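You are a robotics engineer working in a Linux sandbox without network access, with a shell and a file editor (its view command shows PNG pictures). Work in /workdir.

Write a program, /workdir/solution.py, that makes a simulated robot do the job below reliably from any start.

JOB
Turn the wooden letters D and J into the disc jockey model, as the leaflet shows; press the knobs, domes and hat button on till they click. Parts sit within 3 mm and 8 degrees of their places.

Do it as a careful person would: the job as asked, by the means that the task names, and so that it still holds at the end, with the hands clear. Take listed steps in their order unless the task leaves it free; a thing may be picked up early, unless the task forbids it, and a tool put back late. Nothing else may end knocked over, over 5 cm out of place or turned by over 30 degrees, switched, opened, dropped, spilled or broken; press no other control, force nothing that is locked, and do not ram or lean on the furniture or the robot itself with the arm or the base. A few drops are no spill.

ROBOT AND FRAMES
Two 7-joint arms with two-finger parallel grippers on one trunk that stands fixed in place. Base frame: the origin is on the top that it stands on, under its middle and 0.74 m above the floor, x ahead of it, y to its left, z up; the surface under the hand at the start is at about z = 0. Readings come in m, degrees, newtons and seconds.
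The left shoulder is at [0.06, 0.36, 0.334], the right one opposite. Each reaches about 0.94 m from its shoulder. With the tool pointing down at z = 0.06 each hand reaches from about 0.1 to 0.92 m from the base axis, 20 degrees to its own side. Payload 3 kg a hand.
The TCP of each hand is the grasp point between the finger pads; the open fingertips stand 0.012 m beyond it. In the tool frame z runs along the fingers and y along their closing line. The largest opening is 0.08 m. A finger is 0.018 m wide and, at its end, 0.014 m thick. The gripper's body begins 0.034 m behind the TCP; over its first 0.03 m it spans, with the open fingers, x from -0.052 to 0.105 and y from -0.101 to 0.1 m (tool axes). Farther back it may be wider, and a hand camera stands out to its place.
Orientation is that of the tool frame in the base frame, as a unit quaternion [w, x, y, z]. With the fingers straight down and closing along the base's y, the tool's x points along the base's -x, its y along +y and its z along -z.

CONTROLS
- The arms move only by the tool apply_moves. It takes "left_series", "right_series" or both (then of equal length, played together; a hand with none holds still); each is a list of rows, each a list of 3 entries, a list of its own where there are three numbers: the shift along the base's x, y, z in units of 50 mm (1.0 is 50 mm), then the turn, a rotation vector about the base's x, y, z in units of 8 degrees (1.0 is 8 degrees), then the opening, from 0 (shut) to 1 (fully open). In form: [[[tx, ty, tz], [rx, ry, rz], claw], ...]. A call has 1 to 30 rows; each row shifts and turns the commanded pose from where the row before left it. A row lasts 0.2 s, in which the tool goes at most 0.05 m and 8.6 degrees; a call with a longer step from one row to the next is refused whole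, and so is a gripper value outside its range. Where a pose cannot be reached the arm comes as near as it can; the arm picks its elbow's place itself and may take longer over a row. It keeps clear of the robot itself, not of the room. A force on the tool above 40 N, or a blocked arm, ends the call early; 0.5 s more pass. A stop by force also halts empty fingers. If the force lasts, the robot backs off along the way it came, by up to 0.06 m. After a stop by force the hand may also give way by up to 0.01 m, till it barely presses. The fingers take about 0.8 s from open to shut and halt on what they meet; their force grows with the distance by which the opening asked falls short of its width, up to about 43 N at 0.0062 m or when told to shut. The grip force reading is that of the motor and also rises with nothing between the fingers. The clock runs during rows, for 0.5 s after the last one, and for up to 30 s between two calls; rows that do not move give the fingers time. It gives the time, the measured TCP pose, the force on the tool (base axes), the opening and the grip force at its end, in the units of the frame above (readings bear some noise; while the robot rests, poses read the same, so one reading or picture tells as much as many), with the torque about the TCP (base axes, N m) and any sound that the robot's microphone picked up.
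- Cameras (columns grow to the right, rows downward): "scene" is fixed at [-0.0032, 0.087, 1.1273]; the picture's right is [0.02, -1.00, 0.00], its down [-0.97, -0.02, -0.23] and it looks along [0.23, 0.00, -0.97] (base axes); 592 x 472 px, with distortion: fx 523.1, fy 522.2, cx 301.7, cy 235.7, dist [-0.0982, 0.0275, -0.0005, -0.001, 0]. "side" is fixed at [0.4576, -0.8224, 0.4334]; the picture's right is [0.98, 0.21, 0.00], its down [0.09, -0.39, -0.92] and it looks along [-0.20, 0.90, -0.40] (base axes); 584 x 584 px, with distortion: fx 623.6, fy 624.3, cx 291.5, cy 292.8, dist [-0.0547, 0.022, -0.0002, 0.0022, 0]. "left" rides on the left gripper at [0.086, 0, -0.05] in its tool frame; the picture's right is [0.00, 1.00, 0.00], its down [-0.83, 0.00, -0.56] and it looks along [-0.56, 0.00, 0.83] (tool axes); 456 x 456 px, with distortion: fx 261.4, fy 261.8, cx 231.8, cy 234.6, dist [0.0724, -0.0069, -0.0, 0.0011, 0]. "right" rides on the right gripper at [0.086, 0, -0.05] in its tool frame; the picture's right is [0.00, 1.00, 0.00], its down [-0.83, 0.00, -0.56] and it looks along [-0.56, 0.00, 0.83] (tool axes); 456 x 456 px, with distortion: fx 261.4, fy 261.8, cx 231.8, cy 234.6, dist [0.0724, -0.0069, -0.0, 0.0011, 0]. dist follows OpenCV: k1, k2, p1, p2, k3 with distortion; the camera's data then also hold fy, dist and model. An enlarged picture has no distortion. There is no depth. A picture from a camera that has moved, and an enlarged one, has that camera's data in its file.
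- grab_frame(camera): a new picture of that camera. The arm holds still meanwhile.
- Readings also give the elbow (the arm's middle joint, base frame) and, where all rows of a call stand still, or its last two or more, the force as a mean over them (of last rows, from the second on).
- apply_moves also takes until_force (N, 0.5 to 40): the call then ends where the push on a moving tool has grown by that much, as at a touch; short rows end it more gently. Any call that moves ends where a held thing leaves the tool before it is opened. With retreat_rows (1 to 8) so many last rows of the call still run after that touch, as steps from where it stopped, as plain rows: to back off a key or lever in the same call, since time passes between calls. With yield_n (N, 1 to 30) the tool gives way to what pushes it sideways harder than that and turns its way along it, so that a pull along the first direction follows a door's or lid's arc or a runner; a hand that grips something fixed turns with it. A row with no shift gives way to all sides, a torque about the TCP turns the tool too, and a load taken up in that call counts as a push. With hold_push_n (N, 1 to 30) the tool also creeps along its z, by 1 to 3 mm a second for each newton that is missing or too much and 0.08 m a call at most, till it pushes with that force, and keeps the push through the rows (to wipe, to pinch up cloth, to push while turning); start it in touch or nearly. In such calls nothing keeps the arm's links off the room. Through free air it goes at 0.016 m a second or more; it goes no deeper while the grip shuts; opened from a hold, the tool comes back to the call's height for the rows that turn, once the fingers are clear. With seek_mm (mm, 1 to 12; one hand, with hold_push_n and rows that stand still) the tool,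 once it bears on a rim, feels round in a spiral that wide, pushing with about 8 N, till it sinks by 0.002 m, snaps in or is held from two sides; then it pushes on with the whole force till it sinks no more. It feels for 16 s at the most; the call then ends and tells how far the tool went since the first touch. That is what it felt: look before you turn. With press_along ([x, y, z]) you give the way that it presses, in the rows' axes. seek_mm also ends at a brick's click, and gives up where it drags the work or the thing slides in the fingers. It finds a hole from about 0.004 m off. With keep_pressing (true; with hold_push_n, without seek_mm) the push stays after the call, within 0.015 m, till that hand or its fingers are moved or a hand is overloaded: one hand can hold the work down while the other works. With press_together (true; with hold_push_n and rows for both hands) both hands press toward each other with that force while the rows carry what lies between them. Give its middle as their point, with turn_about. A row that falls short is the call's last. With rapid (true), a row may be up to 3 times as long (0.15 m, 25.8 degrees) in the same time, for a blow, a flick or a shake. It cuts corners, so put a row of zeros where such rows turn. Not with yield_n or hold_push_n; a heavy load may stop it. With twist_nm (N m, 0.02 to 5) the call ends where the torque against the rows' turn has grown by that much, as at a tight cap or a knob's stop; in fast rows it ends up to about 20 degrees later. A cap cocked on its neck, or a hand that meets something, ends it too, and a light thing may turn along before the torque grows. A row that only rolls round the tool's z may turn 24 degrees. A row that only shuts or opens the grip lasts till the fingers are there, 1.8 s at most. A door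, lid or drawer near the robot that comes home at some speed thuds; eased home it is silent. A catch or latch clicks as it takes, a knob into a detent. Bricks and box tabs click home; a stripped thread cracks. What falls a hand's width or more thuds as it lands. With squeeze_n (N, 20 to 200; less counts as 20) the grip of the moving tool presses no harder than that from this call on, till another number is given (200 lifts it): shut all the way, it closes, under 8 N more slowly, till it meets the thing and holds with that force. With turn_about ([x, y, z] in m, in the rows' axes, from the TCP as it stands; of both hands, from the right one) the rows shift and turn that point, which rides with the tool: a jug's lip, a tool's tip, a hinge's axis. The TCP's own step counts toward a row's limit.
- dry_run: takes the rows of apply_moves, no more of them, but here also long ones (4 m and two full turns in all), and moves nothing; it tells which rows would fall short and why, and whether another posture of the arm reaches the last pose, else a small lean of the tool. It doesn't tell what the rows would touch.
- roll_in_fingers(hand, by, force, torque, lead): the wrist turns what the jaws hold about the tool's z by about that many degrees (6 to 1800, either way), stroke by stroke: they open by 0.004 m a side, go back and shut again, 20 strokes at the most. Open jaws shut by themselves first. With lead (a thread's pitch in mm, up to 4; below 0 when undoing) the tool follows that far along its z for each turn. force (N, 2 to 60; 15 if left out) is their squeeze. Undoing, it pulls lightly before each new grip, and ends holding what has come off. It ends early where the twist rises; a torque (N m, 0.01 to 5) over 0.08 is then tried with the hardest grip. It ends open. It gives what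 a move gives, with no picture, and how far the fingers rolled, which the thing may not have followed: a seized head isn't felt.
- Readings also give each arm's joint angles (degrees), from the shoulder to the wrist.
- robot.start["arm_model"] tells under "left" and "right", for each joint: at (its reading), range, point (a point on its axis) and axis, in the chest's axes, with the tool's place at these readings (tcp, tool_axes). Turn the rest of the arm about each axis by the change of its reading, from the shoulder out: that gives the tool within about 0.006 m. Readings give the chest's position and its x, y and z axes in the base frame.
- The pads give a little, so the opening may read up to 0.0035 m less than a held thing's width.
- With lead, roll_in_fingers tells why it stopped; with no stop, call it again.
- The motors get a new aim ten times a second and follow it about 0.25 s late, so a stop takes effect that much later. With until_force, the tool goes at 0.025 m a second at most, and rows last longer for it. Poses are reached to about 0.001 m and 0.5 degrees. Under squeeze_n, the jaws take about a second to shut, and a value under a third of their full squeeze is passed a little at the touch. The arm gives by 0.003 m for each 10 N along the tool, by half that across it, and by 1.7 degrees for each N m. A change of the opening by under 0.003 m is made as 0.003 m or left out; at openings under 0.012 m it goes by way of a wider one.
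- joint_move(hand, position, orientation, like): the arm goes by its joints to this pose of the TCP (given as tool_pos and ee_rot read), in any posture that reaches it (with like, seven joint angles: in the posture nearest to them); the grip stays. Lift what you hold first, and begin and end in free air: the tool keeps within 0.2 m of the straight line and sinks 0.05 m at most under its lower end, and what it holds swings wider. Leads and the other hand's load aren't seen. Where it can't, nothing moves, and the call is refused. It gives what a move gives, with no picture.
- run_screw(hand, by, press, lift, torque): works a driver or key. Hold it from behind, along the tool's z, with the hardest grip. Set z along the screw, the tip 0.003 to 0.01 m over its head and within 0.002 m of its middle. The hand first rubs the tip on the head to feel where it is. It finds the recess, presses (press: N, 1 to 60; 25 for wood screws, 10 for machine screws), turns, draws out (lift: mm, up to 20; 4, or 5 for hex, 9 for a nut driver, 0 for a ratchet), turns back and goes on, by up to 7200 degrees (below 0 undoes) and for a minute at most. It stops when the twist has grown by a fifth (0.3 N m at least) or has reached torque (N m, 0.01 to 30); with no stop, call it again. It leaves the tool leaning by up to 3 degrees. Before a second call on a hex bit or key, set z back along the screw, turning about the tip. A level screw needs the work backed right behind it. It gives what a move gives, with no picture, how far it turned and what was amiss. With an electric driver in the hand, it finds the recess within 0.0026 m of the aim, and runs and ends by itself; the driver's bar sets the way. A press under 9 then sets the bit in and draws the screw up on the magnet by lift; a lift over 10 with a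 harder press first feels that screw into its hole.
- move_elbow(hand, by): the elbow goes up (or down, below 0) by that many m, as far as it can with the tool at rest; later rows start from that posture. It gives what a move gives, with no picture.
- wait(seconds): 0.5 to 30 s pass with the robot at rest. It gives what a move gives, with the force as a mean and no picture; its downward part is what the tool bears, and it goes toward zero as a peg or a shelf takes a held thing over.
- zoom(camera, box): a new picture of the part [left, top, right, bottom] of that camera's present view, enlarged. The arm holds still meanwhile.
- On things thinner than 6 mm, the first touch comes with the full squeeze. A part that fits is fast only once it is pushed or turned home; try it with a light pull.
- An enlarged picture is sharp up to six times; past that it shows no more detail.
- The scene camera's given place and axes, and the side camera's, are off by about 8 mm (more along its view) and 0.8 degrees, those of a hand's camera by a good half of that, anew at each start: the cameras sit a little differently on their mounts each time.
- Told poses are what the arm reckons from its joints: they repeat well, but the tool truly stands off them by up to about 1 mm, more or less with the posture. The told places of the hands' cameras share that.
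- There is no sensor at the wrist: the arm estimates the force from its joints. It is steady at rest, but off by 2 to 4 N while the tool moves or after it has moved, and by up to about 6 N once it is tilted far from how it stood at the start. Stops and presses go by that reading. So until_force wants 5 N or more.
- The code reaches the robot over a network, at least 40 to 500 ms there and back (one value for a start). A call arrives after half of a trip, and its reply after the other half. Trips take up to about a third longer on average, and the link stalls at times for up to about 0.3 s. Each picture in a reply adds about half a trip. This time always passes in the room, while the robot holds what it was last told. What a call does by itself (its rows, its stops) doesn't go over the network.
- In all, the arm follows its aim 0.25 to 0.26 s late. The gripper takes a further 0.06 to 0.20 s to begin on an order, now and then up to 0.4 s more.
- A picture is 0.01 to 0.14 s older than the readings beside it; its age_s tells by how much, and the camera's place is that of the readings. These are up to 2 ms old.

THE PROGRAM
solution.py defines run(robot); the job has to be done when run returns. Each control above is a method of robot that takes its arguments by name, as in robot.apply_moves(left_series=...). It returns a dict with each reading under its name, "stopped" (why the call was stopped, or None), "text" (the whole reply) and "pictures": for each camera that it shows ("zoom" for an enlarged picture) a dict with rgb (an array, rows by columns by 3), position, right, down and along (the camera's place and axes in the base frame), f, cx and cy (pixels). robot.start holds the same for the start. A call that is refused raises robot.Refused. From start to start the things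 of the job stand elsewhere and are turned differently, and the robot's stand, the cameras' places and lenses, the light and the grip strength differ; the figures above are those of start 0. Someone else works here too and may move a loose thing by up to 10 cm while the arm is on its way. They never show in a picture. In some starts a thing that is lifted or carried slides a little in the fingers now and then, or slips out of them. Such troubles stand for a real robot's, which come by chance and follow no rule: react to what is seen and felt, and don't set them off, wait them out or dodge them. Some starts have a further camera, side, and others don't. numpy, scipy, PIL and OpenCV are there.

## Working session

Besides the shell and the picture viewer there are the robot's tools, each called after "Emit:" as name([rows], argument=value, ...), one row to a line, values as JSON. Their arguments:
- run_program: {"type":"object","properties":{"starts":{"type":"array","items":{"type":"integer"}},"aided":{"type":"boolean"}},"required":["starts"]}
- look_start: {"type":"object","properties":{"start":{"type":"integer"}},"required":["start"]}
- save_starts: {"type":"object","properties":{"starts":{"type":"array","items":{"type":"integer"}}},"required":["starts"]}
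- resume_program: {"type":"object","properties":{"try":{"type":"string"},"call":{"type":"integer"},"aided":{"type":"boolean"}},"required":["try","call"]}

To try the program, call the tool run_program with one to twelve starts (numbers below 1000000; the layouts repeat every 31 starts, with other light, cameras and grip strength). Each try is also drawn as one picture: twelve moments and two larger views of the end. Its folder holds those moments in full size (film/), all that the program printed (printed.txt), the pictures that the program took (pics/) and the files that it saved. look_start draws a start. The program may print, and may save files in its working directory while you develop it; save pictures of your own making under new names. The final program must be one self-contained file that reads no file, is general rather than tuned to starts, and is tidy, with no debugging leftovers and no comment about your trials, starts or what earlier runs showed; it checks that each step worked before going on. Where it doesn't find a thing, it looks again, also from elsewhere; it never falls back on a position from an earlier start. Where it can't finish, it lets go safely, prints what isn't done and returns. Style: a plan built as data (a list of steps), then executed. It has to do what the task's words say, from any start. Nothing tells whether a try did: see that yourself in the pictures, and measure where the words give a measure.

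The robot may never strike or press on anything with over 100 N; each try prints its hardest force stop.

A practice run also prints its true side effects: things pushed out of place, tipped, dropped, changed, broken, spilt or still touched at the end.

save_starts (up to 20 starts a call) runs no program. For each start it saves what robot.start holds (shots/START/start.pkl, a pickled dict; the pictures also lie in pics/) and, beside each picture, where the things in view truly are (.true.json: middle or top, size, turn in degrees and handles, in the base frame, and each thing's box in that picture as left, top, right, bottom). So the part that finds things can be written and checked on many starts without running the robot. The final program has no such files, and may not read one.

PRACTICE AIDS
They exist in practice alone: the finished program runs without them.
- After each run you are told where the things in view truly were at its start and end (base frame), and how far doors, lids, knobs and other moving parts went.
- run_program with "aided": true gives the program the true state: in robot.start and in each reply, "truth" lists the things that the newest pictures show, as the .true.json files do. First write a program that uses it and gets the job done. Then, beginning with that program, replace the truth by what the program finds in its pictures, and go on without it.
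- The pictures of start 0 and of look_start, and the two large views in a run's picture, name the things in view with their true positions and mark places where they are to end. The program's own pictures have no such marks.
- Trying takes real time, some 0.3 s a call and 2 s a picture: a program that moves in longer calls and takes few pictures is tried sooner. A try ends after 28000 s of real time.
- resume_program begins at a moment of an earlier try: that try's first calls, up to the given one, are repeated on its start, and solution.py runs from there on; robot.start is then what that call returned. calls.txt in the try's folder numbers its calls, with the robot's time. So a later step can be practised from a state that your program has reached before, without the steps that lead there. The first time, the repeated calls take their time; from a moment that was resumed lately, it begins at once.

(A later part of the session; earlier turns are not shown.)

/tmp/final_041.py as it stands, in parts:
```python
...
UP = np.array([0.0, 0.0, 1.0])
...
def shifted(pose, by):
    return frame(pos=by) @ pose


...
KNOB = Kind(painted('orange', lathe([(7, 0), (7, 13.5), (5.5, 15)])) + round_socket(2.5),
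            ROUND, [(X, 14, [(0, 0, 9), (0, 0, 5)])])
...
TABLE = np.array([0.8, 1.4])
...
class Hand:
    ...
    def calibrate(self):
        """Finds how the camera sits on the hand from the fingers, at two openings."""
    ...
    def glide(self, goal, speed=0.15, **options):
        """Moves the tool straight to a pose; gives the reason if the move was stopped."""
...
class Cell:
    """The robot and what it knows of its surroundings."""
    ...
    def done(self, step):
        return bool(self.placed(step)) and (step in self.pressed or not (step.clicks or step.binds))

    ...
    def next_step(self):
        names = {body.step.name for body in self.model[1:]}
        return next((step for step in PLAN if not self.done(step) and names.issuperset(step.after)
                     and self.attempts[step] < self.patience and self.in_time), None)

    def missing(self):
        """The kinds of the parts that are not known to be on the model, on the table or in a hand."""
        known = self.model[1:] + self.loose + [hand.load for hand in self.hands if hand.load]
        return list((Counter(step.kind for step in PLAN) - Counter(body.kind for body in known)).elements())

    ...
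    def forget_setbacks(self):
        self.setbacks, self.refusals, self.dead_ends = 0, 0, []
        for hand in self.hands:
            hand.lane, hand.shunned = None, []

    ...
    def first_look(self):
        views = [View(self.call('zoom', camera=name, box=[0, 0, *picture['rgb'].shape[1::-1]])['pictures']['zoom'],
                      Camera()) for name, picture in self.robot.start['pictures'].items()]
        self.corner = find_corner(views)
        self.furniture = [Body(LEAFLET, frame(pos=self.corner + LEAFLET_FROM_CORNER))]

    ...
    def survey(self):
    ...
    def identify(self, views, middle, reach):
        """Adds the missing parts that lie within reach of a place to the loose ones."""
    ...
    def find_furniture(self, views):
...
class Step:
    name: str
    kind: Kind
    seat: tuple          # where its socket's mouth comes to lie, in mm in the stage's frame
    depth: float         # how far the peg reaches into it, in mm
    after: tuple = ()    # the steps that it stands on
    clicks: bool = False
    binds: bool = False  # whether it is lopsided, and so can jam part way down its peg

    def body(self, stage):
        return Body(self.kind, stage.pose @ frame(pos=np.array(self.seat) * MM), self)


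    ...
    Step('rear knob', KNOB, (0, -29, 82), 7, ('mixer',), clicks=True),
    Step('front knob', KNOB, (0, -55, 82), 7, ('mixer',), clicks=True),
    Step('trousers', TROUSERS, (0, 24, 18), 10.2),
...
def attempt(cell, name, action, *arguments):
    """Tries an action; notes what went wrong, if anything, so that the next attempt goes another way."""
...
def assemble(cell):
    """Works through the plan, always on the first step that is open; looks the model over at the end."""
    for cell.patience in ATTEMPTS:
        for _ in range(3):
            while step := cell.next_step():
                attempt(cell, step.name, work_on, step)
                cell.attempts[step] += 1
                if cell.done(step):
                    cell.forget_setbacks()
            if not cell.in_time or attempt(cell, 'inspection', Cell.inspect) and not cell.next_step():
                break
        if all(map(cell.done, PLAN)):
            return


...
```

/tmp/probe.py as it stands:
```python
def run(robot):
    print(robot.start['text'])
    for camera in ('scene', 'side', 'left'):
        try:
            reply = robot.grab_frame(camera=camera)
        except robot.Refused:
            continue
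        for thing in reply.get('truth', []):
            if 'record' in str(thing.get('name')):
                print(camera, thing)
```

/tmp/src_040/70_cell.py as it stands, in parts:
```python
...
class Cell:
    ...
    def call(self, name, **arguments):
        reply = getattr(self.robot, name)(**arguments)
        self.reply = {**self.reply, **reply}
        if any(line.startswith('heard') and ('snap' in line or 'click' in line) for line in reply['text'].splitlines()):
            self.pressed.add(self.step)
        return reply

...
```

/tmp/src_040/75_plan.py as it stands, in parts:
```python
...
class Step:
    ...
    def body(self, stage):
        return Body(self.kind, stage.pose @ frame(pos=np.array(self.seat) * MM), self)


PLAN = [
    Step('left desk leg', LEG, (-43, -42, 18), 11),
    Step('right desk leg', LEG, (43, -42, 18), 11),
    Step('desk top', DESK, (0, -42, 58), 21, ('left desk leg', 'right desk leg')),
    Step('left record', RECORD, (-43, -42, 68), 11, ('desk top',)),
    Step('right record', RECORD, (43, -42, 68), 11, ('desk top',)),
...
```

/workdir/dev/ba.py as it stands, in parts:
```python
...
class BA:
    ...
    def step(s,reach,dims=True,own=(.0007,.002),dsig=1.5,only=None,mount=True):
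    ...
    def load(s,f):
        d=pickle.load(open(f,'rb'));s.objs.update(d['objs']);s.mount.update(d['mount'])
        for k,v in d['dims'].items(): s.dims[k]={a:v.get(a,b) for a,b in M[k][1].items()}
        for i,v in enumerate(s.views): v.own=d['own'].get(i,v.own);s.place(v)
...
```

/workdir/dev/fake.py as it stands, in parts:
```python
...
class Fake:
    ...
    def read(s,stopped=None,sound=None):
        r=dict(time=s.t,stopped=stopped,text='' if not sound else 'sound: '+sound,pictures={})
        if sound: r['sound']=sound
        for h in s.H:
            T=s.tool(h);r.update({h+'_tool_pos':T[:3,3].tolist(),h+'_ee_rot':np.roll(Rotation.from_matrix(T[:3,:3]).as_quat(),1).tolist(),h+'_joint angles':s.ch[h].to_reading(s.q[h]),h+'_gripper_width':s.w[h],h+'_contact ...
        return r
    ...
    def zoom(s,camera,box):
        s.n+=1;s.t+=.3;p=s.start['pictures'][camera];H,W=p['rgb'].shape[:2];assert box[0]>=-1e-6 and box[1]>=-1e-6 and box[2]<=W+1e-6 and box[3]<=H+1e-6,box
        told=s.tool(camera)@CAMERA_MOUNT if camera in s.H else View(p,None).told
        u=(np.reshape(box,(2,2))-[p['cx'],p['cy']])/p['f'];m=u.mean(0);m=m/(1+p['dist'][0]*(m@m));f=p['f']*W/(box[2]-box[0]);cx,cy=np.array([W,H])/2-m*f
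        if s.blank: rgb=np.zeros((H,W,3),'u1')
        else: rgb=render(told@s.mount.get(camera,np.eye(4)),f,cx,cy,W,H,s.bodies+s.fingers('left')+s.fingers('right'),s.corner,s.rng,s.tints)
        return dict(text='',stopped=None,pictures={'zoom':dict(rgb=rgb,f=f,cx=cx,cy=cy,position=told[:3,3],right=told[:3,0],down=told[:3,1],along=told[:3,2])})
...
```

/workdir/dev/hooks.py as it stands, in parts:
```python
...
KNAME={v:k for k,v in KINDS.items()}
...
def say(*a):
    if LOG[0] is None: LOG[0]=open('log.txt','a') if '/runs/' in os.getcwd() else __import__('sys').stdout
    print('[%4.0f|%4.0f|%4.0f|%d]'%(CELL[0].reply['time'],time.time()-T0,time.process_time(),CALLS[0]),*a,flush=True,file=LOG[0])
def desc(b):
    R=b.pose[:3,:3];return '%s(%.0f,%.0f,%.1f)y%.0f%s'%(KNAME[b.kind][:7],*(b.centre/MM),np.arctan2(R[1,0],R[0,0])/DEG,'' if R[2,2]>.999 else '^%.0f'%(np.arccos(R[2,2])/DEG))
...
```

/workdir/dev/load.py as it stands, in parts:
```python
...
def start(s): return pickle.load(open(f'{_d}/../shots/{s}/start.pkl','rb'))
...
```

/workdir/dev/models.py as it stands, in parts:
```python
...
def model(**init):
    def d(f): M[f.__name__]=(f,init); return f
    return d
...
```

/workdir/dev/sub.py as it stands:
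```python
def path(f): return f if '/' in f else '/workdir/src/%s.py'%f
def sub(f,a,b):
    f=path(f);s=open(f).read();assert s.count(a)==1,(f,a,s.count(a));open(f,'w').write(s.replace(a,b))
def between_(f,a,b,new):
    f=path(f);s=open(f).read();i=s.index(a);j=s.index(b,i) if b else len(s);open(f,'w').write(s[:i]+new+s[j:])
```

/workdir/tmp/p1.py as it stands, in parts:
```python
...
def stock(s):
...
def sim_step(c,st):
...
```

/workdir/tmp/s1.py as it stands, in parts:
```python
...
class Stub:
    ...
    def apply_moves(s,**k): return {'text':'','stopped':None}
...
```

```bash
cd /workdir; cp /tmp/probe.py solution.py; sed -n 1,30p runs/042_start339/printed.txt | cut -c1-200
```

```text
2.67 times; it has an f, cx and cy of its own
scene {'name': 'toy record', 'centre': [0.481, 0.172, 0.005], 'size': [0.042, 0.042, 0.009], 'yaw': -93.0, 'tilt': 180, 'foot_top_z': [0.0, 0.009]}
scene {'name': 'toy record', 'centre': [0.294, 0.019, 0.073], 'size': [0.042, 0.042, 0.009], 'yaw': 114.0, 'tilt': 0, 'foot_top_z': [0.068, 0.077]}
side {'name': 'toy record', 'centre': [0.481, 0.172, 0.005], 'size': [0.042, 0.042, 0.009], 'yaw': -93.0, 'tilt': 180, 'foot_top_z': [0.0, 0.009]}
side {'name': 'toy record', 'centre': [0.294, 0.019, 0.073], 'size': [0.042, 0.042, 0.009], 'yaw': 114.0, 'tilt': 0, 'foot_top_z': [0.068, 0.077]}
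left {'name': 'toy record', 'centre': [0.481, 0.172, 0.005], 'size': [0.042, 0.042, 0.009], 'yaw': -93.0, 'tilt': 180, 'foot_top_z': [0.0, 0.009]}
left {'name': 'toy record', 'centre': [0.294, 0.019, 0.073], 'size': [0.042, 0.042, 0.009], 'yaw': 114.0, 'tilt': 0, 'foot_top_z': [0.068, 0.077]}
```

Emit:
resume_program(try="040_start339", call=254, aided=true)

```text
start 339: the program ran to its end; ended at 448 s after 3 calls; force stops 0; side effects: dj record1 is still touched; picture: runs/043_start339/film.png
truly, at the start (base frame, m): model stage middle [0.336, 0.061, 0.015], turned -91.0 degrees; toy speaker middle [0.422, 0.562, 0.035], turned 69.0 degrees; desk leg middle [0.448, 0.421, 0.037], turned 98.0 degrees; toy record middle [0.21, 0.178, 0.005], turned 21.0 degrees; toy speaker middle [0.591, 0.344, 0.035], turned 24.0 degrees; desk leg middle [0.304, 0.292, 0.037], turned -70.0 degrees; toy record middle [0.466, 0.305, 0.011], turned -122.0 degrees; desk top middle [0.305, 0.402, 0.015], turned -90.0 degrees; mixer block middle [0.214, 0.533, 0.011], turned -160.0 degrees; trouser block middle [0.471, -0.038, 0.028], turned 147.0 degrees; shirt block middle [0.249, -0.214, 0.03], turned -89.0 degrees; reaching arm middle [0.265, -0.293, 0.012], turned -89.0 degrees; raised arm middle [0.285, -0.112, 0.025], turned 24.0 degrees; j-shaped head middle [0.608, -0.18, 0.031], turned -137.0 degrees; d-shaped hat middle [0.34, -0.233, 0.031], turned 170.0 degrees; toy headphones middle [0.468, -0.176, 0.017], turned 150.0 degrees
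truly, at the end (base frame, m): model stage middle [0.336, 0.062, 0.015], turned -91.0 degrees; toy speaker middle [0.422, 0.562, 0.035], turned 69.0 degrees; desk leg middle [0.295, 0.105, 0.049], turned 36.0 degrees; toy record middle [0.294, 0.105, 0.073], turned -37.0 degrees; toy speaker middle [0.591, 0.344, 0.035], turned 24.0 degrees; desk leg middle [0.293, 0.019, 0.049], turned -89.0 degrees; toy record middle [0.293, 0.02, 0.089], turned 125.0 degrees; desk top middle [0.294, 0.062, 0.067], turned 89.0 degrees; trouser block middle [0.471, -0.038, 0.028], turned 147.0 degrees; shirt block middle [0.249, -0.214, 0.03], turned -89.0 degrees; reaching arm middle [0.265, -0.293, 0.012], turned -89.0 degrees; raised arm middle [0.285, -0.112, 0.025], turned 24.0 degrees; j-shaped head middle [0.608, -0.18, 0.031], turned -137.0 degrees; d-shaped hat middle [0.34, -0.233, 0.031], turned 170.0 degrees; toy headphones middle [0.468, -0.176, 0.017], turned 150.0 degrees; mixer knob middle [0.421, 0.46, 0.014], turned 96.0 degrees
1.96 times; it has an f, cx and cy of its own
scene {'name': 'toy record', 'centre': [0.294, 0.105, 0.073], 'size': [0.042, 0.042, 0.009], 'yaw': -37.0, 'tilt': 0, 'foot_top_z': [0.068, 0.077]}
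scene {'name': 'toy record', 'centre': [0.293, 0.02, 0.089], 'size': [0.042, 0.042, 0.009], 'yaw': 125.0, 'tilt': 1, 'foot_top_z': [0.084, 0.094]}
side {'name': 'toy record', 'centre': [0.294, 0.105, 0.073], 'size': [0.042, 0.042, 0.009], 'yaw': -37.0, 'tilt': 0, 'foot_top_z': [0.068, 0.077]}
side {'name': 'toy record', 'centre': [0.293, 0.02, 0.089], 'size': [0.042, 0.042, 0.009], 'yaw': 125.0, 'tilt': 1, 'foot_top_z': [0.084, 0.094]}
left {'name': 'toy record', 'centre': [0.294, 0.105, 0.073], 'size': [0.042, 0.042, 0.009], 'yaw': -37.0, 'tilt': 0, 'foot_top_z': [0.068, 0.077]}
left {'name': 'toy record', 'centre': [0.293, 0.02, 0.089], 'size': [0.042, 0.042, 0.009], 'yaw': 125.0, 'tilt': 1, 'foot_top_z': [0.084, 0.094]}
```

```bash
cd /workdir; cp /tmp/final_041.py solution.py; sed -n 1,30p runs/043_start339/printed.txt | cut -c1-200
```

```text
1.96 times; it has an f, cx and cy of its own
scene {'name': 'toy record', 'centre': [0.294, 0.105, 0.073], 'size': [0.042, 0.042, 0.009], 'yaw': -37.0, 'tilt': 0, 'foot_top_z': [0.068, 0.077]}
scene {'name': 'toy record', 'centre': [0.293, 0.02, 0.089], 'size': [0.042, 0.042, 0.009], 'yaw': 125.0, 'tilt': 1, 'foot_top_z': [0.084, 0.094]}
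side {'name': 'toy record', 'centre': [0.294, 0.105, 0.073], 'size': [0.042, 0.042, 0.009], 'yaw': -37.0, 'tilt': 0, 'foot_top_z': [0.068, 0.077]}
side {'name': 'toy record', 'centre': [0.293, 0.02, 0.089], 'size': [0.042, 0.042, 0.009], 'yaw': 125.0, 'tilt': 1, 'foot_top_z': [0.084, 0.094]}
left {'name': 'toy record', 'centre': [0.294, 0.105, 0.073], 'size': [0.042, 0.042, 0.009], 'yaw': -37.0, 'tilt': 0, 'foot_top_z': [0.068, 0.077]}
left {'name': 'toy record', 'centre': [0.293, 0.02, 0.089], 'size': [0.042, 0.042, 0.009], 'yaw': 125.0, 'tilt': 1, 'foot_top_z': [0.084, 0.094]}
```

```bash
cd /workdir; grep -n "^SLACK\|SLACK =" src/*.py; cat > solution.py <<'E'
def run(robot):
    def show(reply):
        print(' | '.join(l for l in reply['text'].splitlines() if not l.startswith(('right', 'chest', 'left_joint', 'left_elbow'))))
        for thing in robot.grab_frame(camera='side').get('truth', []):
            if thing['name'] in ('toy record', 'desk top', 'desk leg'):
                print('   ', thing['name'], thing['centre'], thing.get('tilt'), thing['yaw'])
    show(robot.start)
    robot.zoom(camera='side', box=[100, 200, 300, 400])
    show(robot.apply_moves(left_series=[[[0, 0, 0], [0, 0, 0], 0.65]]))
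    robot.zoom(camera='side', box=[100, 200, 300, 400])
    show(robot.apply_moves(left_series=[[[0, 0, 0.12], [0, 0, 0], 0.65]] * 6))
E
```

```text
src/65_reach.py:6:SLACK = 0.008     # the fingers open so much wider than the part
```

Emit:
resume_program(try="040_start339", call=256, aided=true)

```text
start 339: the program ran to its end; ended at 456 s after 7 calls; force stops 0; side effects: none; picture: runs/044_start339/film.png
truly, at the start (base frame, m): model stage middle [0.336, 0.061, 0.015], turned -91.0 degrees; toy speaker middle [0.422, 0.562, 0.035], turned 69.0 degrees; desk leg middle [0.448, 0.421, 0.037], turned 98.0 degrees; toy record middle [0.21, 0.178, 0.005], turned 21.0 degrees; toy speaker middle [0.591, 0.344, 0.035], turned 24.0 degrees; desk leg middle [0.304, 0.292, 0.037], turned -70.0 degrees; toy record middle [0.466, 0.305, 0.011], turned -122.0 degrees; desk top middle [0.305, 0.402, 0.015], turned -90.0 degrees; mixer block middle [0.214, 0.533, 0.011], turned -160.0 degrees; trouser block middle [0.471, -0.038, 0.028], turned 147.0 degrees; shirt block middle [0.249, -0.214, 0.03], turned -89.0 degrees; reaching arm middle [0.265, -0.293, 0.012], turned -89.0 degrees; raised arm middle [0.285, -0.112, 0.025], turned 24.0 degrees; j-shaped head middle [0.608, -0.18, 0.031], turned -137.0 degrees; d-shaped hat middle [0.34, -0.233, 0.031], turned 170.0 degrees; toy headphones middle [0.468, -0.176, 0.017], turned 150.0 degrees
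truly, at the end (base frame, m): model stage middle [0.336, 0.062, 0.015], turned -91.0 degrees; toy speaker middle [0.422, 0.562, 0.035], turned 69.0 degrees; desk leg middle [0.295, 0.105, 0.049], turned 30.0 degrees; toy record middle [0.481, 0.172, 0.005], turned -93.0 degrees; toy speaker middle [0.591, 0.344, 0.035], turned 24.0 degrees; desk leg middle [0.294, 0.019, 0.049], turned -78.0 degrees; toy record middle [0.294, 0.019, 0.073], turned 114.0 degrees; desk top middle [0.294, 0.062, 0.067], turned 89.0 degrees; trouser block middle [0.471, -0.038, 0.028], turned 147.0 degrees; shirt block middle [0.249, -0.214, 0.03], turned -89.0 degrees; reaching arm middle [0.265, -0.293, 0.012], turned -89.0 degrees; raised arm middle [0.285, -0.112, 0.025], turned 24.0 degrees; j-shaped head middle [0.608, -0.18, 0.031], turned -137.0 degrees; d-shaped hat middle [0.34, -0.233, 0.031], turned 170.0 degrees; toy headphones middle [0.468, -0.176, 0.017], turned 150.0 degrees; mixer knob middle [0.421, 0.46, 0.014], turned 96.0 degrees
time: 450.8 | left_tool_pos: [0.2935, 0.0187, 0.0832] | left_ee_rot: [0.003, 0.71, 0.704, -0.01] | left_contact_force: [0.9, 0.8, 1.3] | left_torque: [-0.07, 0.23, 0.07] | left_gripper_width: 0.0403 | left_grip_force: 42.6 | left joints allow a turn about the tool's z of: [220.0, -200.0] | stopped in row 7 (left hand): the force on the tool changed by as much as was asked; the commanded pose now lies on the row's line, as far along as the tool got
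    desk leg [0.295, 0.105, 0.049] 0 30.0
    toy record [0.481, 0.172, 0.005] 180 -93.0
    desk leg [0.294, 0.019, 0.049] 0 -78.0
    toy record [0.293, 0.021, 0.084] 3 119.0
    desk top [0.294, 0.062, 0.067] 0 89.0
time: 453.0 | left_tool_pos: [0.2935, 0.0188, 0.083] | left_ee_rot: [0.003, 0.71, 0.704, -0.01] | left_contact_force: [2.1, 1.3, 0.1] | left_mean force: [2.12, 1.29, 0.03] | left_torque: [-0.16, 0.33, -0.01] | left_gripper_width: 0.052 | left_grip_force: 0.0 | left joints allow a turn about the tool's z of: [220.0, -200.0]
    desk leg [0.295, 0.105, 0.049] 0 30.0
    toy record [0.481, 0.172, 0.005] 180 -93.0
    desk leg [0.294, 0.019, 0.049] 0 -78.0
    toy record [0.294, 0.019, 0.073] 0 114.0
    desk top [0.294, 0.062, 0.067] 0 89.0
time: 455.4 | left_tool_pos: [0.2934, 0.019, 0.1189] | left_ee_rot: [0.003, 0.71, 0.704, -0.01] | left_contact_force: [1.5, 1.1, -0.4] | left_torque: [0.01, 0.27, -0.07] | left_gripper_width: 0.052 | left_grip_force: 0.0 | left joints allow a turn about the tool's z of: [170.0, -150.0]
    desk leg [0.295, 0.105, 0.049] 0 30.0
    toy record [0.481, 0.172, 0.005] 180 -93.0
    desk leg [0.294, 0.019, 0.049] 0 -78.0
    toy record [0.294, 0.019, 0.073] 0 114.0
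    desk top [0.294, 0.062, 0.067] 0 89.0
```

```bash
cd /workdir; cp /tmp/final_041.py solution.py; ls runs/044_start339/pics
```

```text
293_side.json
293_side.png
294_zoom.json
294_zoom.png
296_side.json
296_side.png
297_zoom.json
297_zoom.png
299_side.json
299_side.png
```

```bash
cd /workdir
cat > tmp/p18.py <<'E'
"""which seats can be filled again when the model stands up to a given step"""
from p1 import *
for L in map(int,sys.argv[1:]):
    for upto_,names in (('reaching arm',['left record','right record','mixer']),(None,['left record','right record','rear knob','front knob','reaching arm','raised arm'])):
        for name in names:
            c=stock(L);st=next(s for s in PLAN if s.name==name);keepers=[b for b in c.loose if b.kind is st.kind][:1]
            for s in PLAN:
                if s.name==upto_: break
                P=[b for b in c.loose if b.kind is s.kind and b not in keepers]
                if s is not st and name not in s.after:
                    if P: c.loose.remove(P[0])
                    c.model.append(s.body(c.model[0]))
            c.vetted=list(c.loose)
            print(L,'before',upto_,'|',name,sim_step(c,st)[0][:150],flush=True)
E
cd tmp; time python p18.py 29 5 12; cd ..; sed -n 1,312p src/78_moves.py
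```

```text
29 before reaching arm | left record  | (466,305,11.5)y124 r 1.1 w42 0/0 6s
29 before reaching arm | right record  | (466,305,11.5)y124 l 1.3 w42 0/0 1s
29 before reaching arm | mixer  | (214,534,11.3)y-161 l 6.3 w48 30/30 | (380,-140,16.5)y-90 l 1.8 w48 0/0 88s
29 before None | left record  | (466,305,11.5)y124 r 2.7 w42 0/0 8s
29 before None | right record  | (466,305,11.5)y124 r 2.3 w42 0/0 7s
29 before None | rear knob  | (453,357,14.1)y-120 r 1.3 w14 15/15 7s
29 before None | front knob  | (453,357,14.1)y-120 l 1.2 w14 0/0 1s
29 before None | reaching arm  | (265,-294,12.5)y-90 l 7.7 w16 15/15 | (380,434,12.5)y0 r 3.9 w12 30/30 26s
29 before None | raised arm  | NUDGE (284,-112,25.0)y24^20 r 2.2 w72 0 [-27. -27.   0.] | NUDGE (260,-137,25.0)y24^20 r 0.7 w-8 30 [-20.  11.   0.] | NUDGE (242,-127,25.0)y24^20 
5 before reaching arm | left record  | (553,493,2.5)y-131 l 2.3 w42 15/15 3s
5 before reaching arm | right record  | (553,493,2.5)y-131 l 2.0 w42 0/0 2s
5 before reaching arm | mixer  | (105,570,8.3)y152 l 6.7 w28 30/30 | (440,0,10.5)y60 r 1.8 w48 0/0 73s
5 before None | left record  | (553,493,2.5)y-131 l 7.2 w42 0/0 22s
5 before None | right record  | (553,493,2.5)y-131 l 4.2 w42 0/0 5s
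5 before None | rear knob  | (351,491,12.4)y5 l 3.4 w14 45/45 4s
5 before None | front knob  | (351,491,12.4)y5 l 1.8 w14 15/15 2s
Still running in the background as job /tmp/bash_jobs.1000/f607e74182bf (pid 31579).
```

```bash
cd /workdir; J=/tmp/bash_jobs.1000/f607e74182bf; cat $J/rc 2>/dev/null; head -30 $J/stdout | cut -c1-200; cmp solution.py /tmp/final_041.py && echo same; diff -rq src /tmp/src_040
```

```text
0
29 before reaching arm | left record  | (466,305,11.5)y124 r 1.1 w42 0/0 6s
29 before reaching arm | right record  | (466,305,11.5)y124 l 1.3 w42 0/0 1s
29 before reaching arm | mixer  | (214,534,11.3)y-161 l 6.3 w48 30/30 | (380,-140,16.5)y-90 l 1.8 w48 0/0 88s
29 before None | left record  | (466,305,11.5)y124 r 2.7 w42 0/0 8s
29 before None | right record  | (466,305,11.5)y124 r 2.3 w42 0/0 7s
29 before None | rear knob  | (453,357,14.1)y-120 r 1.3 w14 15/15 7s
29 before None | front knob  | (453,357,14.1)y-120 l 1.2 w14 0/0 1s
29 before None | reaching arm  | (265,-294,12.5)y-90 l 7.7 w16 15/15 | (380,434,12.5)y0 r 3.9 w12 30/30 26s
29 before None | raised arm  | NUDGE (284,-112,25.0)y24^20 r 2.2 w72 0 [-27. -27.   0.] | NUDGE (260,-137,25.0)y24^20 r 0.7 w-8 30 [-20.  11.   0.] | NUDGE (242,-127,25.0)y24^20 
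5 before reaching arm | left record  | (553,493,2.5)y-131 l 2.3 w42 15/15 3s
5 before reaching arm | right record  | (553,493,2.5)y-131 l 2.0 w42 0/0 2s
5 before reaching arm | mixer  | (105,570,8.3)y152 l 6.7 w28 30/30 | (440,0,10.5)y60 r 1.8 w48 0/0 73s
5 before None | left record  | (553,493,2.5)y-131 l 7.2 w42 0/0 22s
5 before None | right record  | (553,493,2.5)y-131 l 4.2 w42 0/0 5s
5 before None | rear knob  | (351,491,12.4)y5 l 3.4 w14 45/45 4s
5 before None | front knob  | (351,491,12.4)y5 l 1.8 w14 15/15 2s
5 before None | reaching arm  | (255,-237,12.1)y-92 l 8.8 w16 0/15 | (385,377,12.5)y60 l 8.2 w12 45/45 57s
5 before None | raised arm  | NUDGE (503,-255,8.4)y-93^89 r 1.0 w-8 0 [38.  0.  0.] | NUDGE (538,-255,8.4)y-93^89 r 0.6 w-8 15 [23.  0.  0.] | NUDGE (558,-255,8.4)y-93^89 r 0.6 
12 before reaching arm | left record  | (477,514,5.4)y-109^4 l 2.8 w42 4/0 4s
12 before reaching arm | right record  | (477,514,5.4)y-109^4 l 1.0 w42 4/0 1s
12 before reaching arm | mixer  | (126,541,11.1)y5 l 7.4 w28 30/30 | (380,280,16.5)y-120 r 2.0 w48 0/0 65s
12 before None | left record  | (477,514,5.4)y-109^4 l 5.2 w42 4/0 21s
12 before None | right record  | (477,514,5.4)y-109^4 l 4.2 w42 4/0 5s
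12 before None | rear knob  | (372,447,13.5)y95 l 2.9 w14 15/15 6s
12 before None | front knob  | (372,447,13.5)y95 l 2.2 w14 15/15 4s
12 before None | reaching arm  | (215,-329,10.0)y71^14 l 11.8 w12 5/21 | (383,395,12.5)y30 r 5.2 w10 45/45 31s
12 before None | raised arm  | NUDGE (520,-206,8.9)y-172^90 r 0.7 w-8 15 [ -0. -38.   0.] | NUDGE (520,-241,8.9)y-172^90 r 0.5 w-8 0 [-12. -20.   0.] | NUDGE (510,-258,8.9)y-172^


# ----------------------------------------------------------------------------
same
Files src/15_colours.py and /tmp/src_040/15_colours.py differ
Files src/57_hull.py and /tmp/src_040/57_hull.py differ
```

```bash
cd /workdir; cat > /tmp/ed.py <<'E'
from sub import *
sub('75_plan',"""    binds: bool = False  # whether it is lopsided, and so can jam part way down its peg
""","""    binds: bool = False  # whether it is lopsided, and so can jam part way down its peg
    inspected: bool = False  # whether the model is looked over after it, before further parts get in the way
""")
sub('75_plan',"Step('front knob', KNOB, (0, -55, 82), 7, ('mixer',), clicks=True),","Step('front knob', KNOB, (0, -55, 82), 7, ('mixer',), clicks=True, inspected=True),")
sub('90_run',"""                    cell.forget_setbacks()
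""","""                    cell.forget_setbacks()
                    if step.inspected:
                        attempt(cell, 'inspection', Cell.inspect)
""")
E
PYTHONPATH=dev python /tmp/ed.py; dev/build.sh; cp solution.py /tmp/final_041.py; cat dev/build.sh
cat > dev/e11.py <<'E'

def run(robot):
    cell=Cell(robot);hand=cell.hands[0]
    hand.glide(shifted(hand.pose,0.08*UP),0.08)
    cell.first_look()
    for hand in cell.hands: hand.calibrate()
    views=cell.survey();cell.find_furniture(views)
    say('stage',desc(cell.model[0]))
    cell.model+=[s.body(cell.model[0]) for s in PLAN[:5]]
    cell.identify(views,cell.table_middle,TABLE[1]/2)
    say('missing',[KNAME[k] for k in cell.missing()],[desc(b) for b in cell.loose])
    cell.patience=16
    while (step:=cell.next_step()) and step.name!='trousers':
        say('==',step.name,cell.attempts[step])
        attempt(cell,step.name,work_on,step);cell.attempts[step]+=1
        if cell.done(step):
            cell.forget_setbacks()
            if step.inspected: attempt(cell,'inspection',Cell.inspect)
    attempt(cell,'inspection',Cell.inspect)
    print([s.name for s in PLAN if cell.done(s)])
E
dev/build.sh dev dev/e11.py; tail -5 solution.py
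```

```text
3243 solution.py
#!/bin/bash
# build.sh dev [files] -> development solution.py (with hooks, #F lines dropped); build.sh -> final program (#D lines dropped)
cd /workdir
if [ $# = 0 ]; then cat src/[1-9]*.py | grep -v '#D$' | sed 's/  #F$//' > solution.py
else shift; cat src/[1-9]*.py dev/hooks.py "$@" | grep -v '#F$' > solution.py; fi
python -c "compile(open('/workdir/solution.py').read(),'s','exec')" && wc -l solution.py
cat src/[1-9]*.py | grep -oE '^(def|class) \w+|^[A-Z_]+ =' | sed 's/^def //;s/^class //' | sort | uniq -d | sed 's/^/DUPLICATE /'
3357 solution.py
        if cell.done(step):
            cell.forget_setbacks()
            if step.inspected: attempt(cell,'inspection',Cell.inspect)
    attempt(cell,'inspection',Cell.inspect)
    print([s.name for s in PLAN if cell.done(s)])
```

Emit:
resume_program(try="040_start339", call=259)

```text
start 339: the program crashed; ended at 455 s after 0 calls; force stops 0; side effects: none; picture: runs/045_start339/film.png
truly, at the start (base frame, m): model stage middle [0.336, 0.061, 0.015], turned -91.0 degrees; toy speaker middle [0.422, 0.562, 0.035], turned 69.0 degrees; desk leg middle [0.448, 0.421, 0.037], turned 98.0 degrees; toy record middle [0.21, 0.178, 0.005], turned 21.0 degrees; toy speaker middle [0.591, 0.344, 0.035], turned 24.0 degrees; desk leg middle [0.304, 0.292, 0.037], turned -70.0 degrees; toy record middle [0.466, 0.305, 0.011], turned -122.0 degrees; desk top middle [0.305, 0.402, 0.015], turned -90.0 degrees; mixer block middle [0.214, 0.533, 0.011], turned -160.0 degrees; trouser block middle [0.471, -0.038, 0.028], turned 147.0 degrees; shirt block middle [0.249, -0.214, 0.03], turned -89.0 degrees; reaching arm middle [0.265, -0.293, 0.012], turned -89.0 degrees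; raised arm middle [0.285, -0.112, 0.025], turned 24.0 degrees; j-shaped head middle [0.608, -0.18, 0.031], turned -137.0 degrees; d-shaped hat middle [0.34, -0.233, 0.031], turned 170.0 degrees; toy headphones middle [0.468, -0.176, 0.017], turned 150.0 degrees
truly, at the end (base frame, m): model stage middle [0.336, 0.062, 0.015], turned -91.0 degrees; toy speaker middle [0.422, 0.562, 0.035], turned 69.0 degrees; desk leg middle [0.295, 0.105, 0.049], turned 30.0 degrees; toy record middle [0.481, 0.172, 0.005], turned -93.0 degrees; toy speaker middle [0.591, 0.344, 0.035], turned 24.0 degrees; desk leg middle [0.294, 0.019, 0.049], turned -78.0 degrees; toy record middle [0.294, 0.019, 0.073], turned 114.0 degrees; desk top middle [0.294, 0.062, 0.067], turned 89.0 degrees; trouser block middle [0.471, -0.038, 0.028], turned 147.0 degrees; shirt block middle [0.249, -0.214, 0.03], turned -89.0 degrees; reaching arm middle [0.265, -0.293, 0.012], turned -89.0 degrees; raised arm middle [0.285, -0.112, 0.025], turned 24.0 degrees; j-shaped head middle [0.608, -0.18, 0.031], turned -137.0 degrees; d-shaped hat middle [0.34, -0.233, 0.031], turned 170.0 degrees; toy headphones middle [0.468, -0.176, 0.017], turned 150.0 degrees; mixer knob middle [0.421, 0.46, 0.014], turned 96.0 degrees
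Traceback (most recent call last):
  File "solution.py", line 3340, in run
    cell=Cell(robot);hand=cell.hands[0]
  File "solution.py", line 3297, in init
    def init(self,robot): _init(self,robot);CELL[:]=[self]
                          ~~~~~^^^^^^^^^^^^
  File "solution.py", line 2124, in __init__
    self.hands = [Hand(self, side) for side in ('left', 'right')]
                  ~~~~^^^^^^^^^^^^
  File "solution.py", line 1541, in __init__
    self.optics = start['pictures'][side]
                  ~~~~~~~~~~~~~~~~~^^^^^^
KeyError: 'left'
```

```bash
cd /workdir; cp /tmp/final_041.py solution.py; grep -v "watch\|load\|examine" runs/045_start339/log.txt | cut -c1-190 | head -90
```

```text
grep: runs/045_start339/log.txt: No such file or directory
```

Emit:
save_starts(starts=[339])

```text
shots/339: start.pkl, pics/000_scene.true.json, pics/000_right.true.json, pics/000_left.true.json, pics/000_side.true.json
```

```bash
cd /workdir; python - <<'E'
s=open('dev/e11.py').read()
s=s.replace("    cell=Cell(robot);hand=cell.hands[0]\n","    now=robot.start;robot.start=pickle.load(open('/workdir/shots/339/start.pkl','rb'))\n    cell=Cell(robot);hand=cell.hands[0];cell.call('wait',seconds=0.5)\n    for h in cell.hands: h.asked_opening=h.opening\n")
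open('dev/e11.py','w').write(s)
E
dev/build.sh dev dev/e11.py
```

```text
3359 solution.py
```

Emit:
resume_program(try="040_start339", call=259)

```text
start 339: the program ran to its end; ended at 1363 s after 412 calls; force stops 0; side effects: none; picture: runs/047_start339/film.png
truly, at the start (base frame, m): model stage middle [0.336, 0.061, 0.015], turned -91.0 degrees; toy speaker middle [0.422, 0.562, 0.035], turned 69.0 degrees; desk leg middle [0.448, 0.421, 0.037], turned 98.0 degrees; toy record middle [0.21, 0.178, 0.005], turned 21.0 degrees; toy speaker middle [0.591, 0.344, 0.035], turned 24.0 degrees; desk leg middle [0.304, 0.292, 0.037], turned -70.0 degrees; toy record middle [0.466, 0.305, 0.011], turned -122.0 degrees; desk top middle [0.305, 0.402, 0.015], turned -90.0 degrees; mixer block middle [0.214, 0.533, 0.011], turned -160.0 degrees; trouser block middle [0.471, -0.038, 0.028], turned 147.0 degrees; shirt block middle [0.249, -0.214, 0.03], turned -89.0 degrees; reaching arm middle [0.265, -0.293, 0.012], turned -89.0 degrees; raised arm middle [0.285, -0.112, 0.025], turned 24.0 degrees; j-shaped head middle [0.608, -0.18, 0.031], turned -137.0 degrees; d-shaped hat middle [0.34, -0.233, 0.031], turned 170.0 degrees; toy headphones middle [0.468, -0.176, 0.017], turned 150.0 degrees
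truly, at the end (base frame, m): model stage middle [0.336, 0.062, 0.015], turned -91.0 degrees; toy speaker middle [0.422, 0.562, 0.035], turned 69.0 degrees; desk leg middle [0.295, 0.105, 0.049], turned 29.0 degrees; toy record middle [0.445, 0.105, 0.005], turned -100.0 degrees; toy speaker middle [0.591, 0.344, 0.035], turned 24.0 degrees; desk leg middle [0.294, 0.019, 0.049], turned -79.0 degrees; toy record middle [0.294, 0.019, 0.073], turned 114.0 degrees; desk top middle [0.294, 0.062, 0.067], turned 89.0 degrees; mixer block middle [0.294, 0.062, 0.079], turned 90.0 degrees; trouser block middle [0.471, -0.038, 0.028], turned 147.0 degrees; shirt block middle [0.249, -0.214, 0.03], turned -89.0 degrees; reaching arm middle [0.265, -0.293, 0.012], turned -89.0 degrees; raised arm middle [0.285, -0.112, 0.025], turned 24.0 degrees; j-shaped head middle [0.608, -0.18, 0.031], turned -137.0 degrees; d-shaped hat middle [0.34, -0.233, 0.031], turned 170.0 degrees; toy headphones middle [0.468, -0.176, 0.017], turned 150.0 degrees
rear knob: the part is not where it was
left record: there is no way to take the part
left record: there is no way to take the part
left record: there is no way to take the part
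left record: there is no way to take the part
['left desk leg', 'right desk leg', 'desk top', 'right record', 'mixer', 'rear knob', 'front knob']
```

```bash
cd /workdir; cp /tmp/final_041.py solution.py; d=$(ls -d runs/*_start339 | tail -1); echo $d; grep -v "watch\|load\|examine" $d/log.txt | cut -c1-190 | head -90
```

```text
runs/047_start339
[ 502|  59|  11|61]    stage STAGE(345,44,14.5)y90 share 0.60
[ 502|  63|  14|61]    stage STAGE(345,110,14.5)y90 share 0.48
[ 502|  66|  17|61]    stage STAGE(390,86,14.5)y0 share 0.35
[ 502|  69|  20|61]    stage STAGE(290,45,14.5)y88 share 0.48
[ 502|  70|  21|61] stage STAGE(337,61,14.1)y-91
[ 657| 223|  78|107] missing [] ['HAT(340,-234,29.1)y-10', 'HEAD(609,-181,30.3)y-137', 'KNOB(421,462,12.8)y114', 'KNOB(452,358,13.6)y66', 'SHIRT(249,-214,29.7)y-89', 'RAISED_(285,-112,25.1)y
[ 657| 223|  78|107] == mixer 0
[ 657| 238|  91|107] take MIXER(213,534,11.4)y-160 left cost 2.40 w 48 lean 30 30 
[ 686| 254|  91|116]    miss [0.56 0.   0.05] mm [ 0.4  0.5 -0.2] deg width 47.4 force 44 [2.9 3.5 0. ]
[ 703| 279|  93|130]    push 9 True [1.   0.36 5.71] mm [-0.2  0.2 -0.2] deg [ 1.7  1.8 -1.7] []
[ 709| 295|  93|131]    wiggle [-0.7  -0.4   0.11] [ 1.5  1.  -0.9]
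[ 712| 302|  93|133]    push 9 True [0.5  0.   0.71] mm [0. 0. 0.] deg [ 2.1  1.1 -0.3] []
[ 716| 306|  93|137]    verify mixer [-0.91 -2.15 -0.83] mm [-6.9  1.6 -0.4] deg views 1 share 0.73 of 235 colour 0.97 rival 0.00
[ 726| 313|  94|141]    verify mixer [-0.67 -0.42  0.49] mm [ 0.2 -0.  -0.3] deg views 3 share 0.94 of 689 colour 0.90 rival 0.00
[ 726| 313|  94|141] == rear knob 0
[ 726| 316|  96|141] take KNOB(452,358,13.6)y66 left cost 0.90 w 14 lean 15 15 
[ 737| 324|  97|148] TROUBLE rear knob Setback('the part is not where it was') 
[ 737| 324|  97|148] == rear knob 1
[ 739| 325|  97|149] review [0.465 0.355 0.   ]
[ 762| 344| 101|159] take KNOB(374,363,14.0)y-169 left cost 0.49 w 14 lean 15 15 
[ 777| 355| 102|168]    miss [ 0.08  0.01 -0.  ] mm [-0.3 -0.1  0.3] deg width 13.0 force 44 [ 0.7  2.3 -0.2]
[ 792| 377| 103|181]    push 9 True [ 0.44 -0.   -0.26] mm [ 0.3 -0.1  0.4] deg [ 2.1  0.8 -1.4] ['heard: snap']
[ 796| 382| 103|185]    verify rear knob [ 0.31  0.5  -0.32] mm [-0.4 -0.3 -0. ] deg views 1 share 0.97 of 77 colour 0.97 rival 0.00
[ 796| 382| 103|185] == front knob 0
[ 796| 383| 104|185] take KNOB(421,462,12.8)y114 left cost 0.76 w 14 lean 15 15 
[ 809| 392| 105|195]    miss [-0.61  0.93  0.64] mm [ 0.1 -0.1 -0.6] deg width 13.0 force 44 [ 1.3  2.3 -0.3]
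[ 824| 416| 106|208]    push 9 True [ 0.59 -0.75  0.88] mm [-0.1  0.2  0.2] deg [0.7 1.4 3.5] []
[ 826| 423| 106|209]    push 18 True [-0.2   0.4  -0.22] mm [0. 0. 0.] deg [2.  1.8 0. ] ['heard: snap']
[ 831| 427| 107|213]    verify front knob [-0.24 -0.37  0.44] mm [-0.5 -0.7  0. ] deg views 1 share 0.99 of 73 colour 0.92 rival 0.00
[ 844| 438| 108|219]    model [-0.14 -0.11 -0.01] mm [ 0.  -0.  -0.1] deg share 0.80 of 4589
[ 844| 438| 108|219]    verify front knob [-0.08 -0.08  0.18] mm [ 0.8 -0.3  0.2] deg views 3 share 0.96 of 230 colour 0.86 rival 0.00
[ 844| 438| 108|219]    verify rear knob [-0.33 -0.17  0.28] mm [-0.4  0.4  1.2] deg views 3 share 0.95 of 229 colour 0.80 rival 0.00
[ 844| 438| 109|219]    verify right record [ 0.13  0.19 -0.41] mm [ 0.8  0.6 -0.1] deg views 3 share 0.94 of 486 colour 0.84 rival 0.00
[ 844| 439| 109|219]    verify left record [ 1.46  0.58 -2.7 ] mm [-1.2 -4.1  0.3] deg views 3 share 0.27 of 407 colour 0.17 rival 0.00
[ 854| 446| 110|223]    verify left record [ 0.23  0.34 -3.16] mm [-4.3 -1.5  0.2] deg views 5 share 0.26 of 648 colour 0.18 rival 0.00
[ 863| 453| 111|227]    verify left record [ 0.46 -0.35 -2.42] mm [-4.8 -2.2  0.3] deg views 7 share 0.20 of 955 colour 0.17 rival 0.00
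[ 863| 453| 111|227] review [0.336 0.062 0.   ]
[ 872| 461| 112|233]    model [-0.09 -0.08 -0.26] mm [ 0.  -0.   0.1] deg share 0.91 of 4137
[ 872| 462| 113|233]    verify front knob [-0.11 -0.13  0.15] mm [ 0.6  0.  -0.2] deg views 3 share 0.96 of 266 colour 0.83 rival 0.00
[ 872| 462| 113|233]    verify rear knob [-0.38  0.04  0.18] mm [0.6 0.5 0.5] deg views 3 share 0.94 of 242 colour 0.84 rival 0.00
[ 872| 463| 114|233]    verify right record [ 0.11  0.26 -0.45] mm [1.4 0.3 0.3] deg views 3 share 0.96 of 535 colour 0.85 rival 0.00
[ 886| 474| 116|239] == left record 0
[ 886| 481| 123|239] nudge RECORD(481,172,4.1)y92^179 left cost 2.89 w 72 lean 30 [-33.  19.   0.]
[ 910| 498| 123|249]    nudged [-32.78  18.14   0.06] mm [-0.   0.2  0.1] deg [ 4.2 -1.7  1.7] []
[ 914| 501| 123|251] == left record 1
[ 914| 501| 123|251] review [0.448 0.191 0.   ]
[ 926| 510| 124|257]    model [-0.09 -0.29  0.11] mm [ 0.  -0.  -0.3] deg share 0.89 of 2668
[ 926| 510| 124|257]    verify front knob [-0.65  0.01 -0.36] mm [ 1.1  1.7 -0.4] deg views 2 share 0.91 of 143 colour 0.86 rival 0.00
[ 926| 510| 125|257]    verify rear knob [-0.68  0.42  0.14] mm [1.9 2.  0.3] deg views 2 share 0.94 of 143 colour 0.94 rival 0.00
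[ 926| 511| 125|257]    verify right record [ 0.27  0.21 -0.16] mm [-0.3 -1.4 -0.3] deg views 1 share 0.90 of 99 colour 0.94 rival 0.00
[ 926| 511| 125|257]    forget DOME(394,291,18.7)y-59 share 0.93 colour 0.95 [-4.33  3.1   0.46] mm [0.7 0.1 2.5] deg
[ 944| 535| 135|266] nudge RECORD(457,195,4.3)y139^178 left cost 0.80 w -8 lean 0 [-23.   0.   0.]
[ 965| 551| 136|275]    nudged [-22.15  -0.43  -1.01] mm [ 0.1 -0.2  0.1] deg [1.  1.7 0. ] []
[ 968| 554| 136|277] == left record 2
[ 968| 554| 136|277] review [0.434 0.195 0.   ]
[ 980| 562| 137|283]    model [-0.25  0.02  0.3 ] mm [-0.  -0.  -0.2] deg share 0.91 of 1751
[ 980| 563| 137|283]    verify rear knob [0.21 0.11 0.17] mm [ 0.4 -0.9  0. ] deg views 1 share 0.94 of 88 colour 0.79 rival 0.00
[ 980| 644| 211|283] TROUBLE left record Setback('there is no way to take the part') 
[ 980| 644| 211|283] == left record 5
[ 980| 644| 211|283] review [0.527 0.181 0.   ]
[1025| 677| 218|292] nudge RECORD(437,196,4.0)y137^179 right cost 0.54 w -8 lean 0 [  6. -22.   0.]
[1059| 699| 221|306]    nudged [  6.5  -22.77  -0.23] mm [-0.2  0.1  0. ] deg [-1.2  1.3 -0.7] []
[1063| 701| 221|308] == left record 6
[1063| 701| 221|308] review [0.443 0.173 0.   ]
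[1082| 714| 222|318]    model [1.03 0.08 0.42] mm [0.  0.  0.2] deg share 0.91 of 2002
[1082| 714| 222|318]    verify rear knob [-0.74  0.18  0.38] mm [ 1.1  1.8 -0.4] deg views 1 share 0.96 of 54 colour 0.92 rival 0.00
[1082| 721| 229|318] nudge RECORD(443,176,4.4)y-38^178 left cost 0.60 w -8 lean 15 [ -0. -38.   0.]
[1105| 736| 229|328]    nudged [  0.59 -37.99   0.14] mm [ 0.3 -0.1  0. ] deg [ 1.9  4.2 -0.6] []
[1108| 738| 229|330] == left record 7
[1108| 738| 229|330] review [0.442 0.138 0.   ]
[1118| 747| 230|336]    model [-0.63  0.14 -0.18] mm [ 0. -0.  0.] deg share 0.90 of 3050
[1118| 747| 231|336]    verify front knob [ 0.02 -0.24 -0.11] mm [-0.1 -1.3 -0.2] deg views 1 share 0.96 of 62 colour 0.88 rival 0.00
[1118| 747| 231|336]    verify rear knob [-0.6  0.4  0.3] mm [1.6 1.8 0.2] deg views 1 share 0.93 of 71 colour 0.88 rival 0.00
[1118| 747| 231|336]    verify right record [-0.08 -0.02 -0.31] mm [ 0.8 -1.2  0.1] deg views 1 share 0.98 of 130 colour 0.84 rival 0.00
[1118| 826| 303|336] TROUBLE left record Setback('there is no way to take the part') 
[1118| 826| 303|336] == left record 10
[1118| 826| 303|336] review [0.528 0.074 0.   ]
[1160| 857| 311|343] nudge RECORD(444,144,4.6)y58^178 left cost 0.91 w 72 lean 15 [ -0. -23.   0.]
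[1180| 872| 311|352]    nudged [ -0.33 -23.69   0.46] mm [ 0.   0.3 -0.4] deg [ 1.7  3.  -0.9] []
[1184| 874| 311|354] == left record 11
[1184| 874| 311|354] review [0.445 0.121 0.   ]
[1196| 884| 312|361]    model [ 0.01 -0.21  0.18] mm [ 0.  -0.   0.1] deg share 0.90 of 2759
[1196| 885| 312|361]    verify front knob [-0.26  0.03 -0.24] mm [-0.3  0.2  0.3] deg views 1 share 0.94 of 66 colour 0.89 rival 0.00
[1196| 885| 312|361]    verify rear knob [-0.75  0.71  0.12] mm [ 2.7  1.3 -0.4] deg views 2 share 0.96 of 139 colour 0.89 rival 0.00
[1196| 885| 312|361]    verify right record [ 0.03  0.02 -0.27] mm [-1.6 -0.6 -0.5] deg views 2 share 0.93 of 167 colour 0.88 rival 0.00
[1210| 956| 371|367] TROUBLE left record Setback('there is no way to take the part') 
[1210| 956| 371|367] == left record 14
[1210| 956| 371|367] review [0.464 0.082 0.   ]
[1255| 982| 372|374]    model [0.06 0.37 0.15] mm [-0.   0.  -0.1] deg share 0.93 of 1826
[1255| 989| 379|374] nudge RECORD(444,124,4.1)y101^179 right cost 0.32 w -8 lean 15 [ -0. -23.   0.]
```

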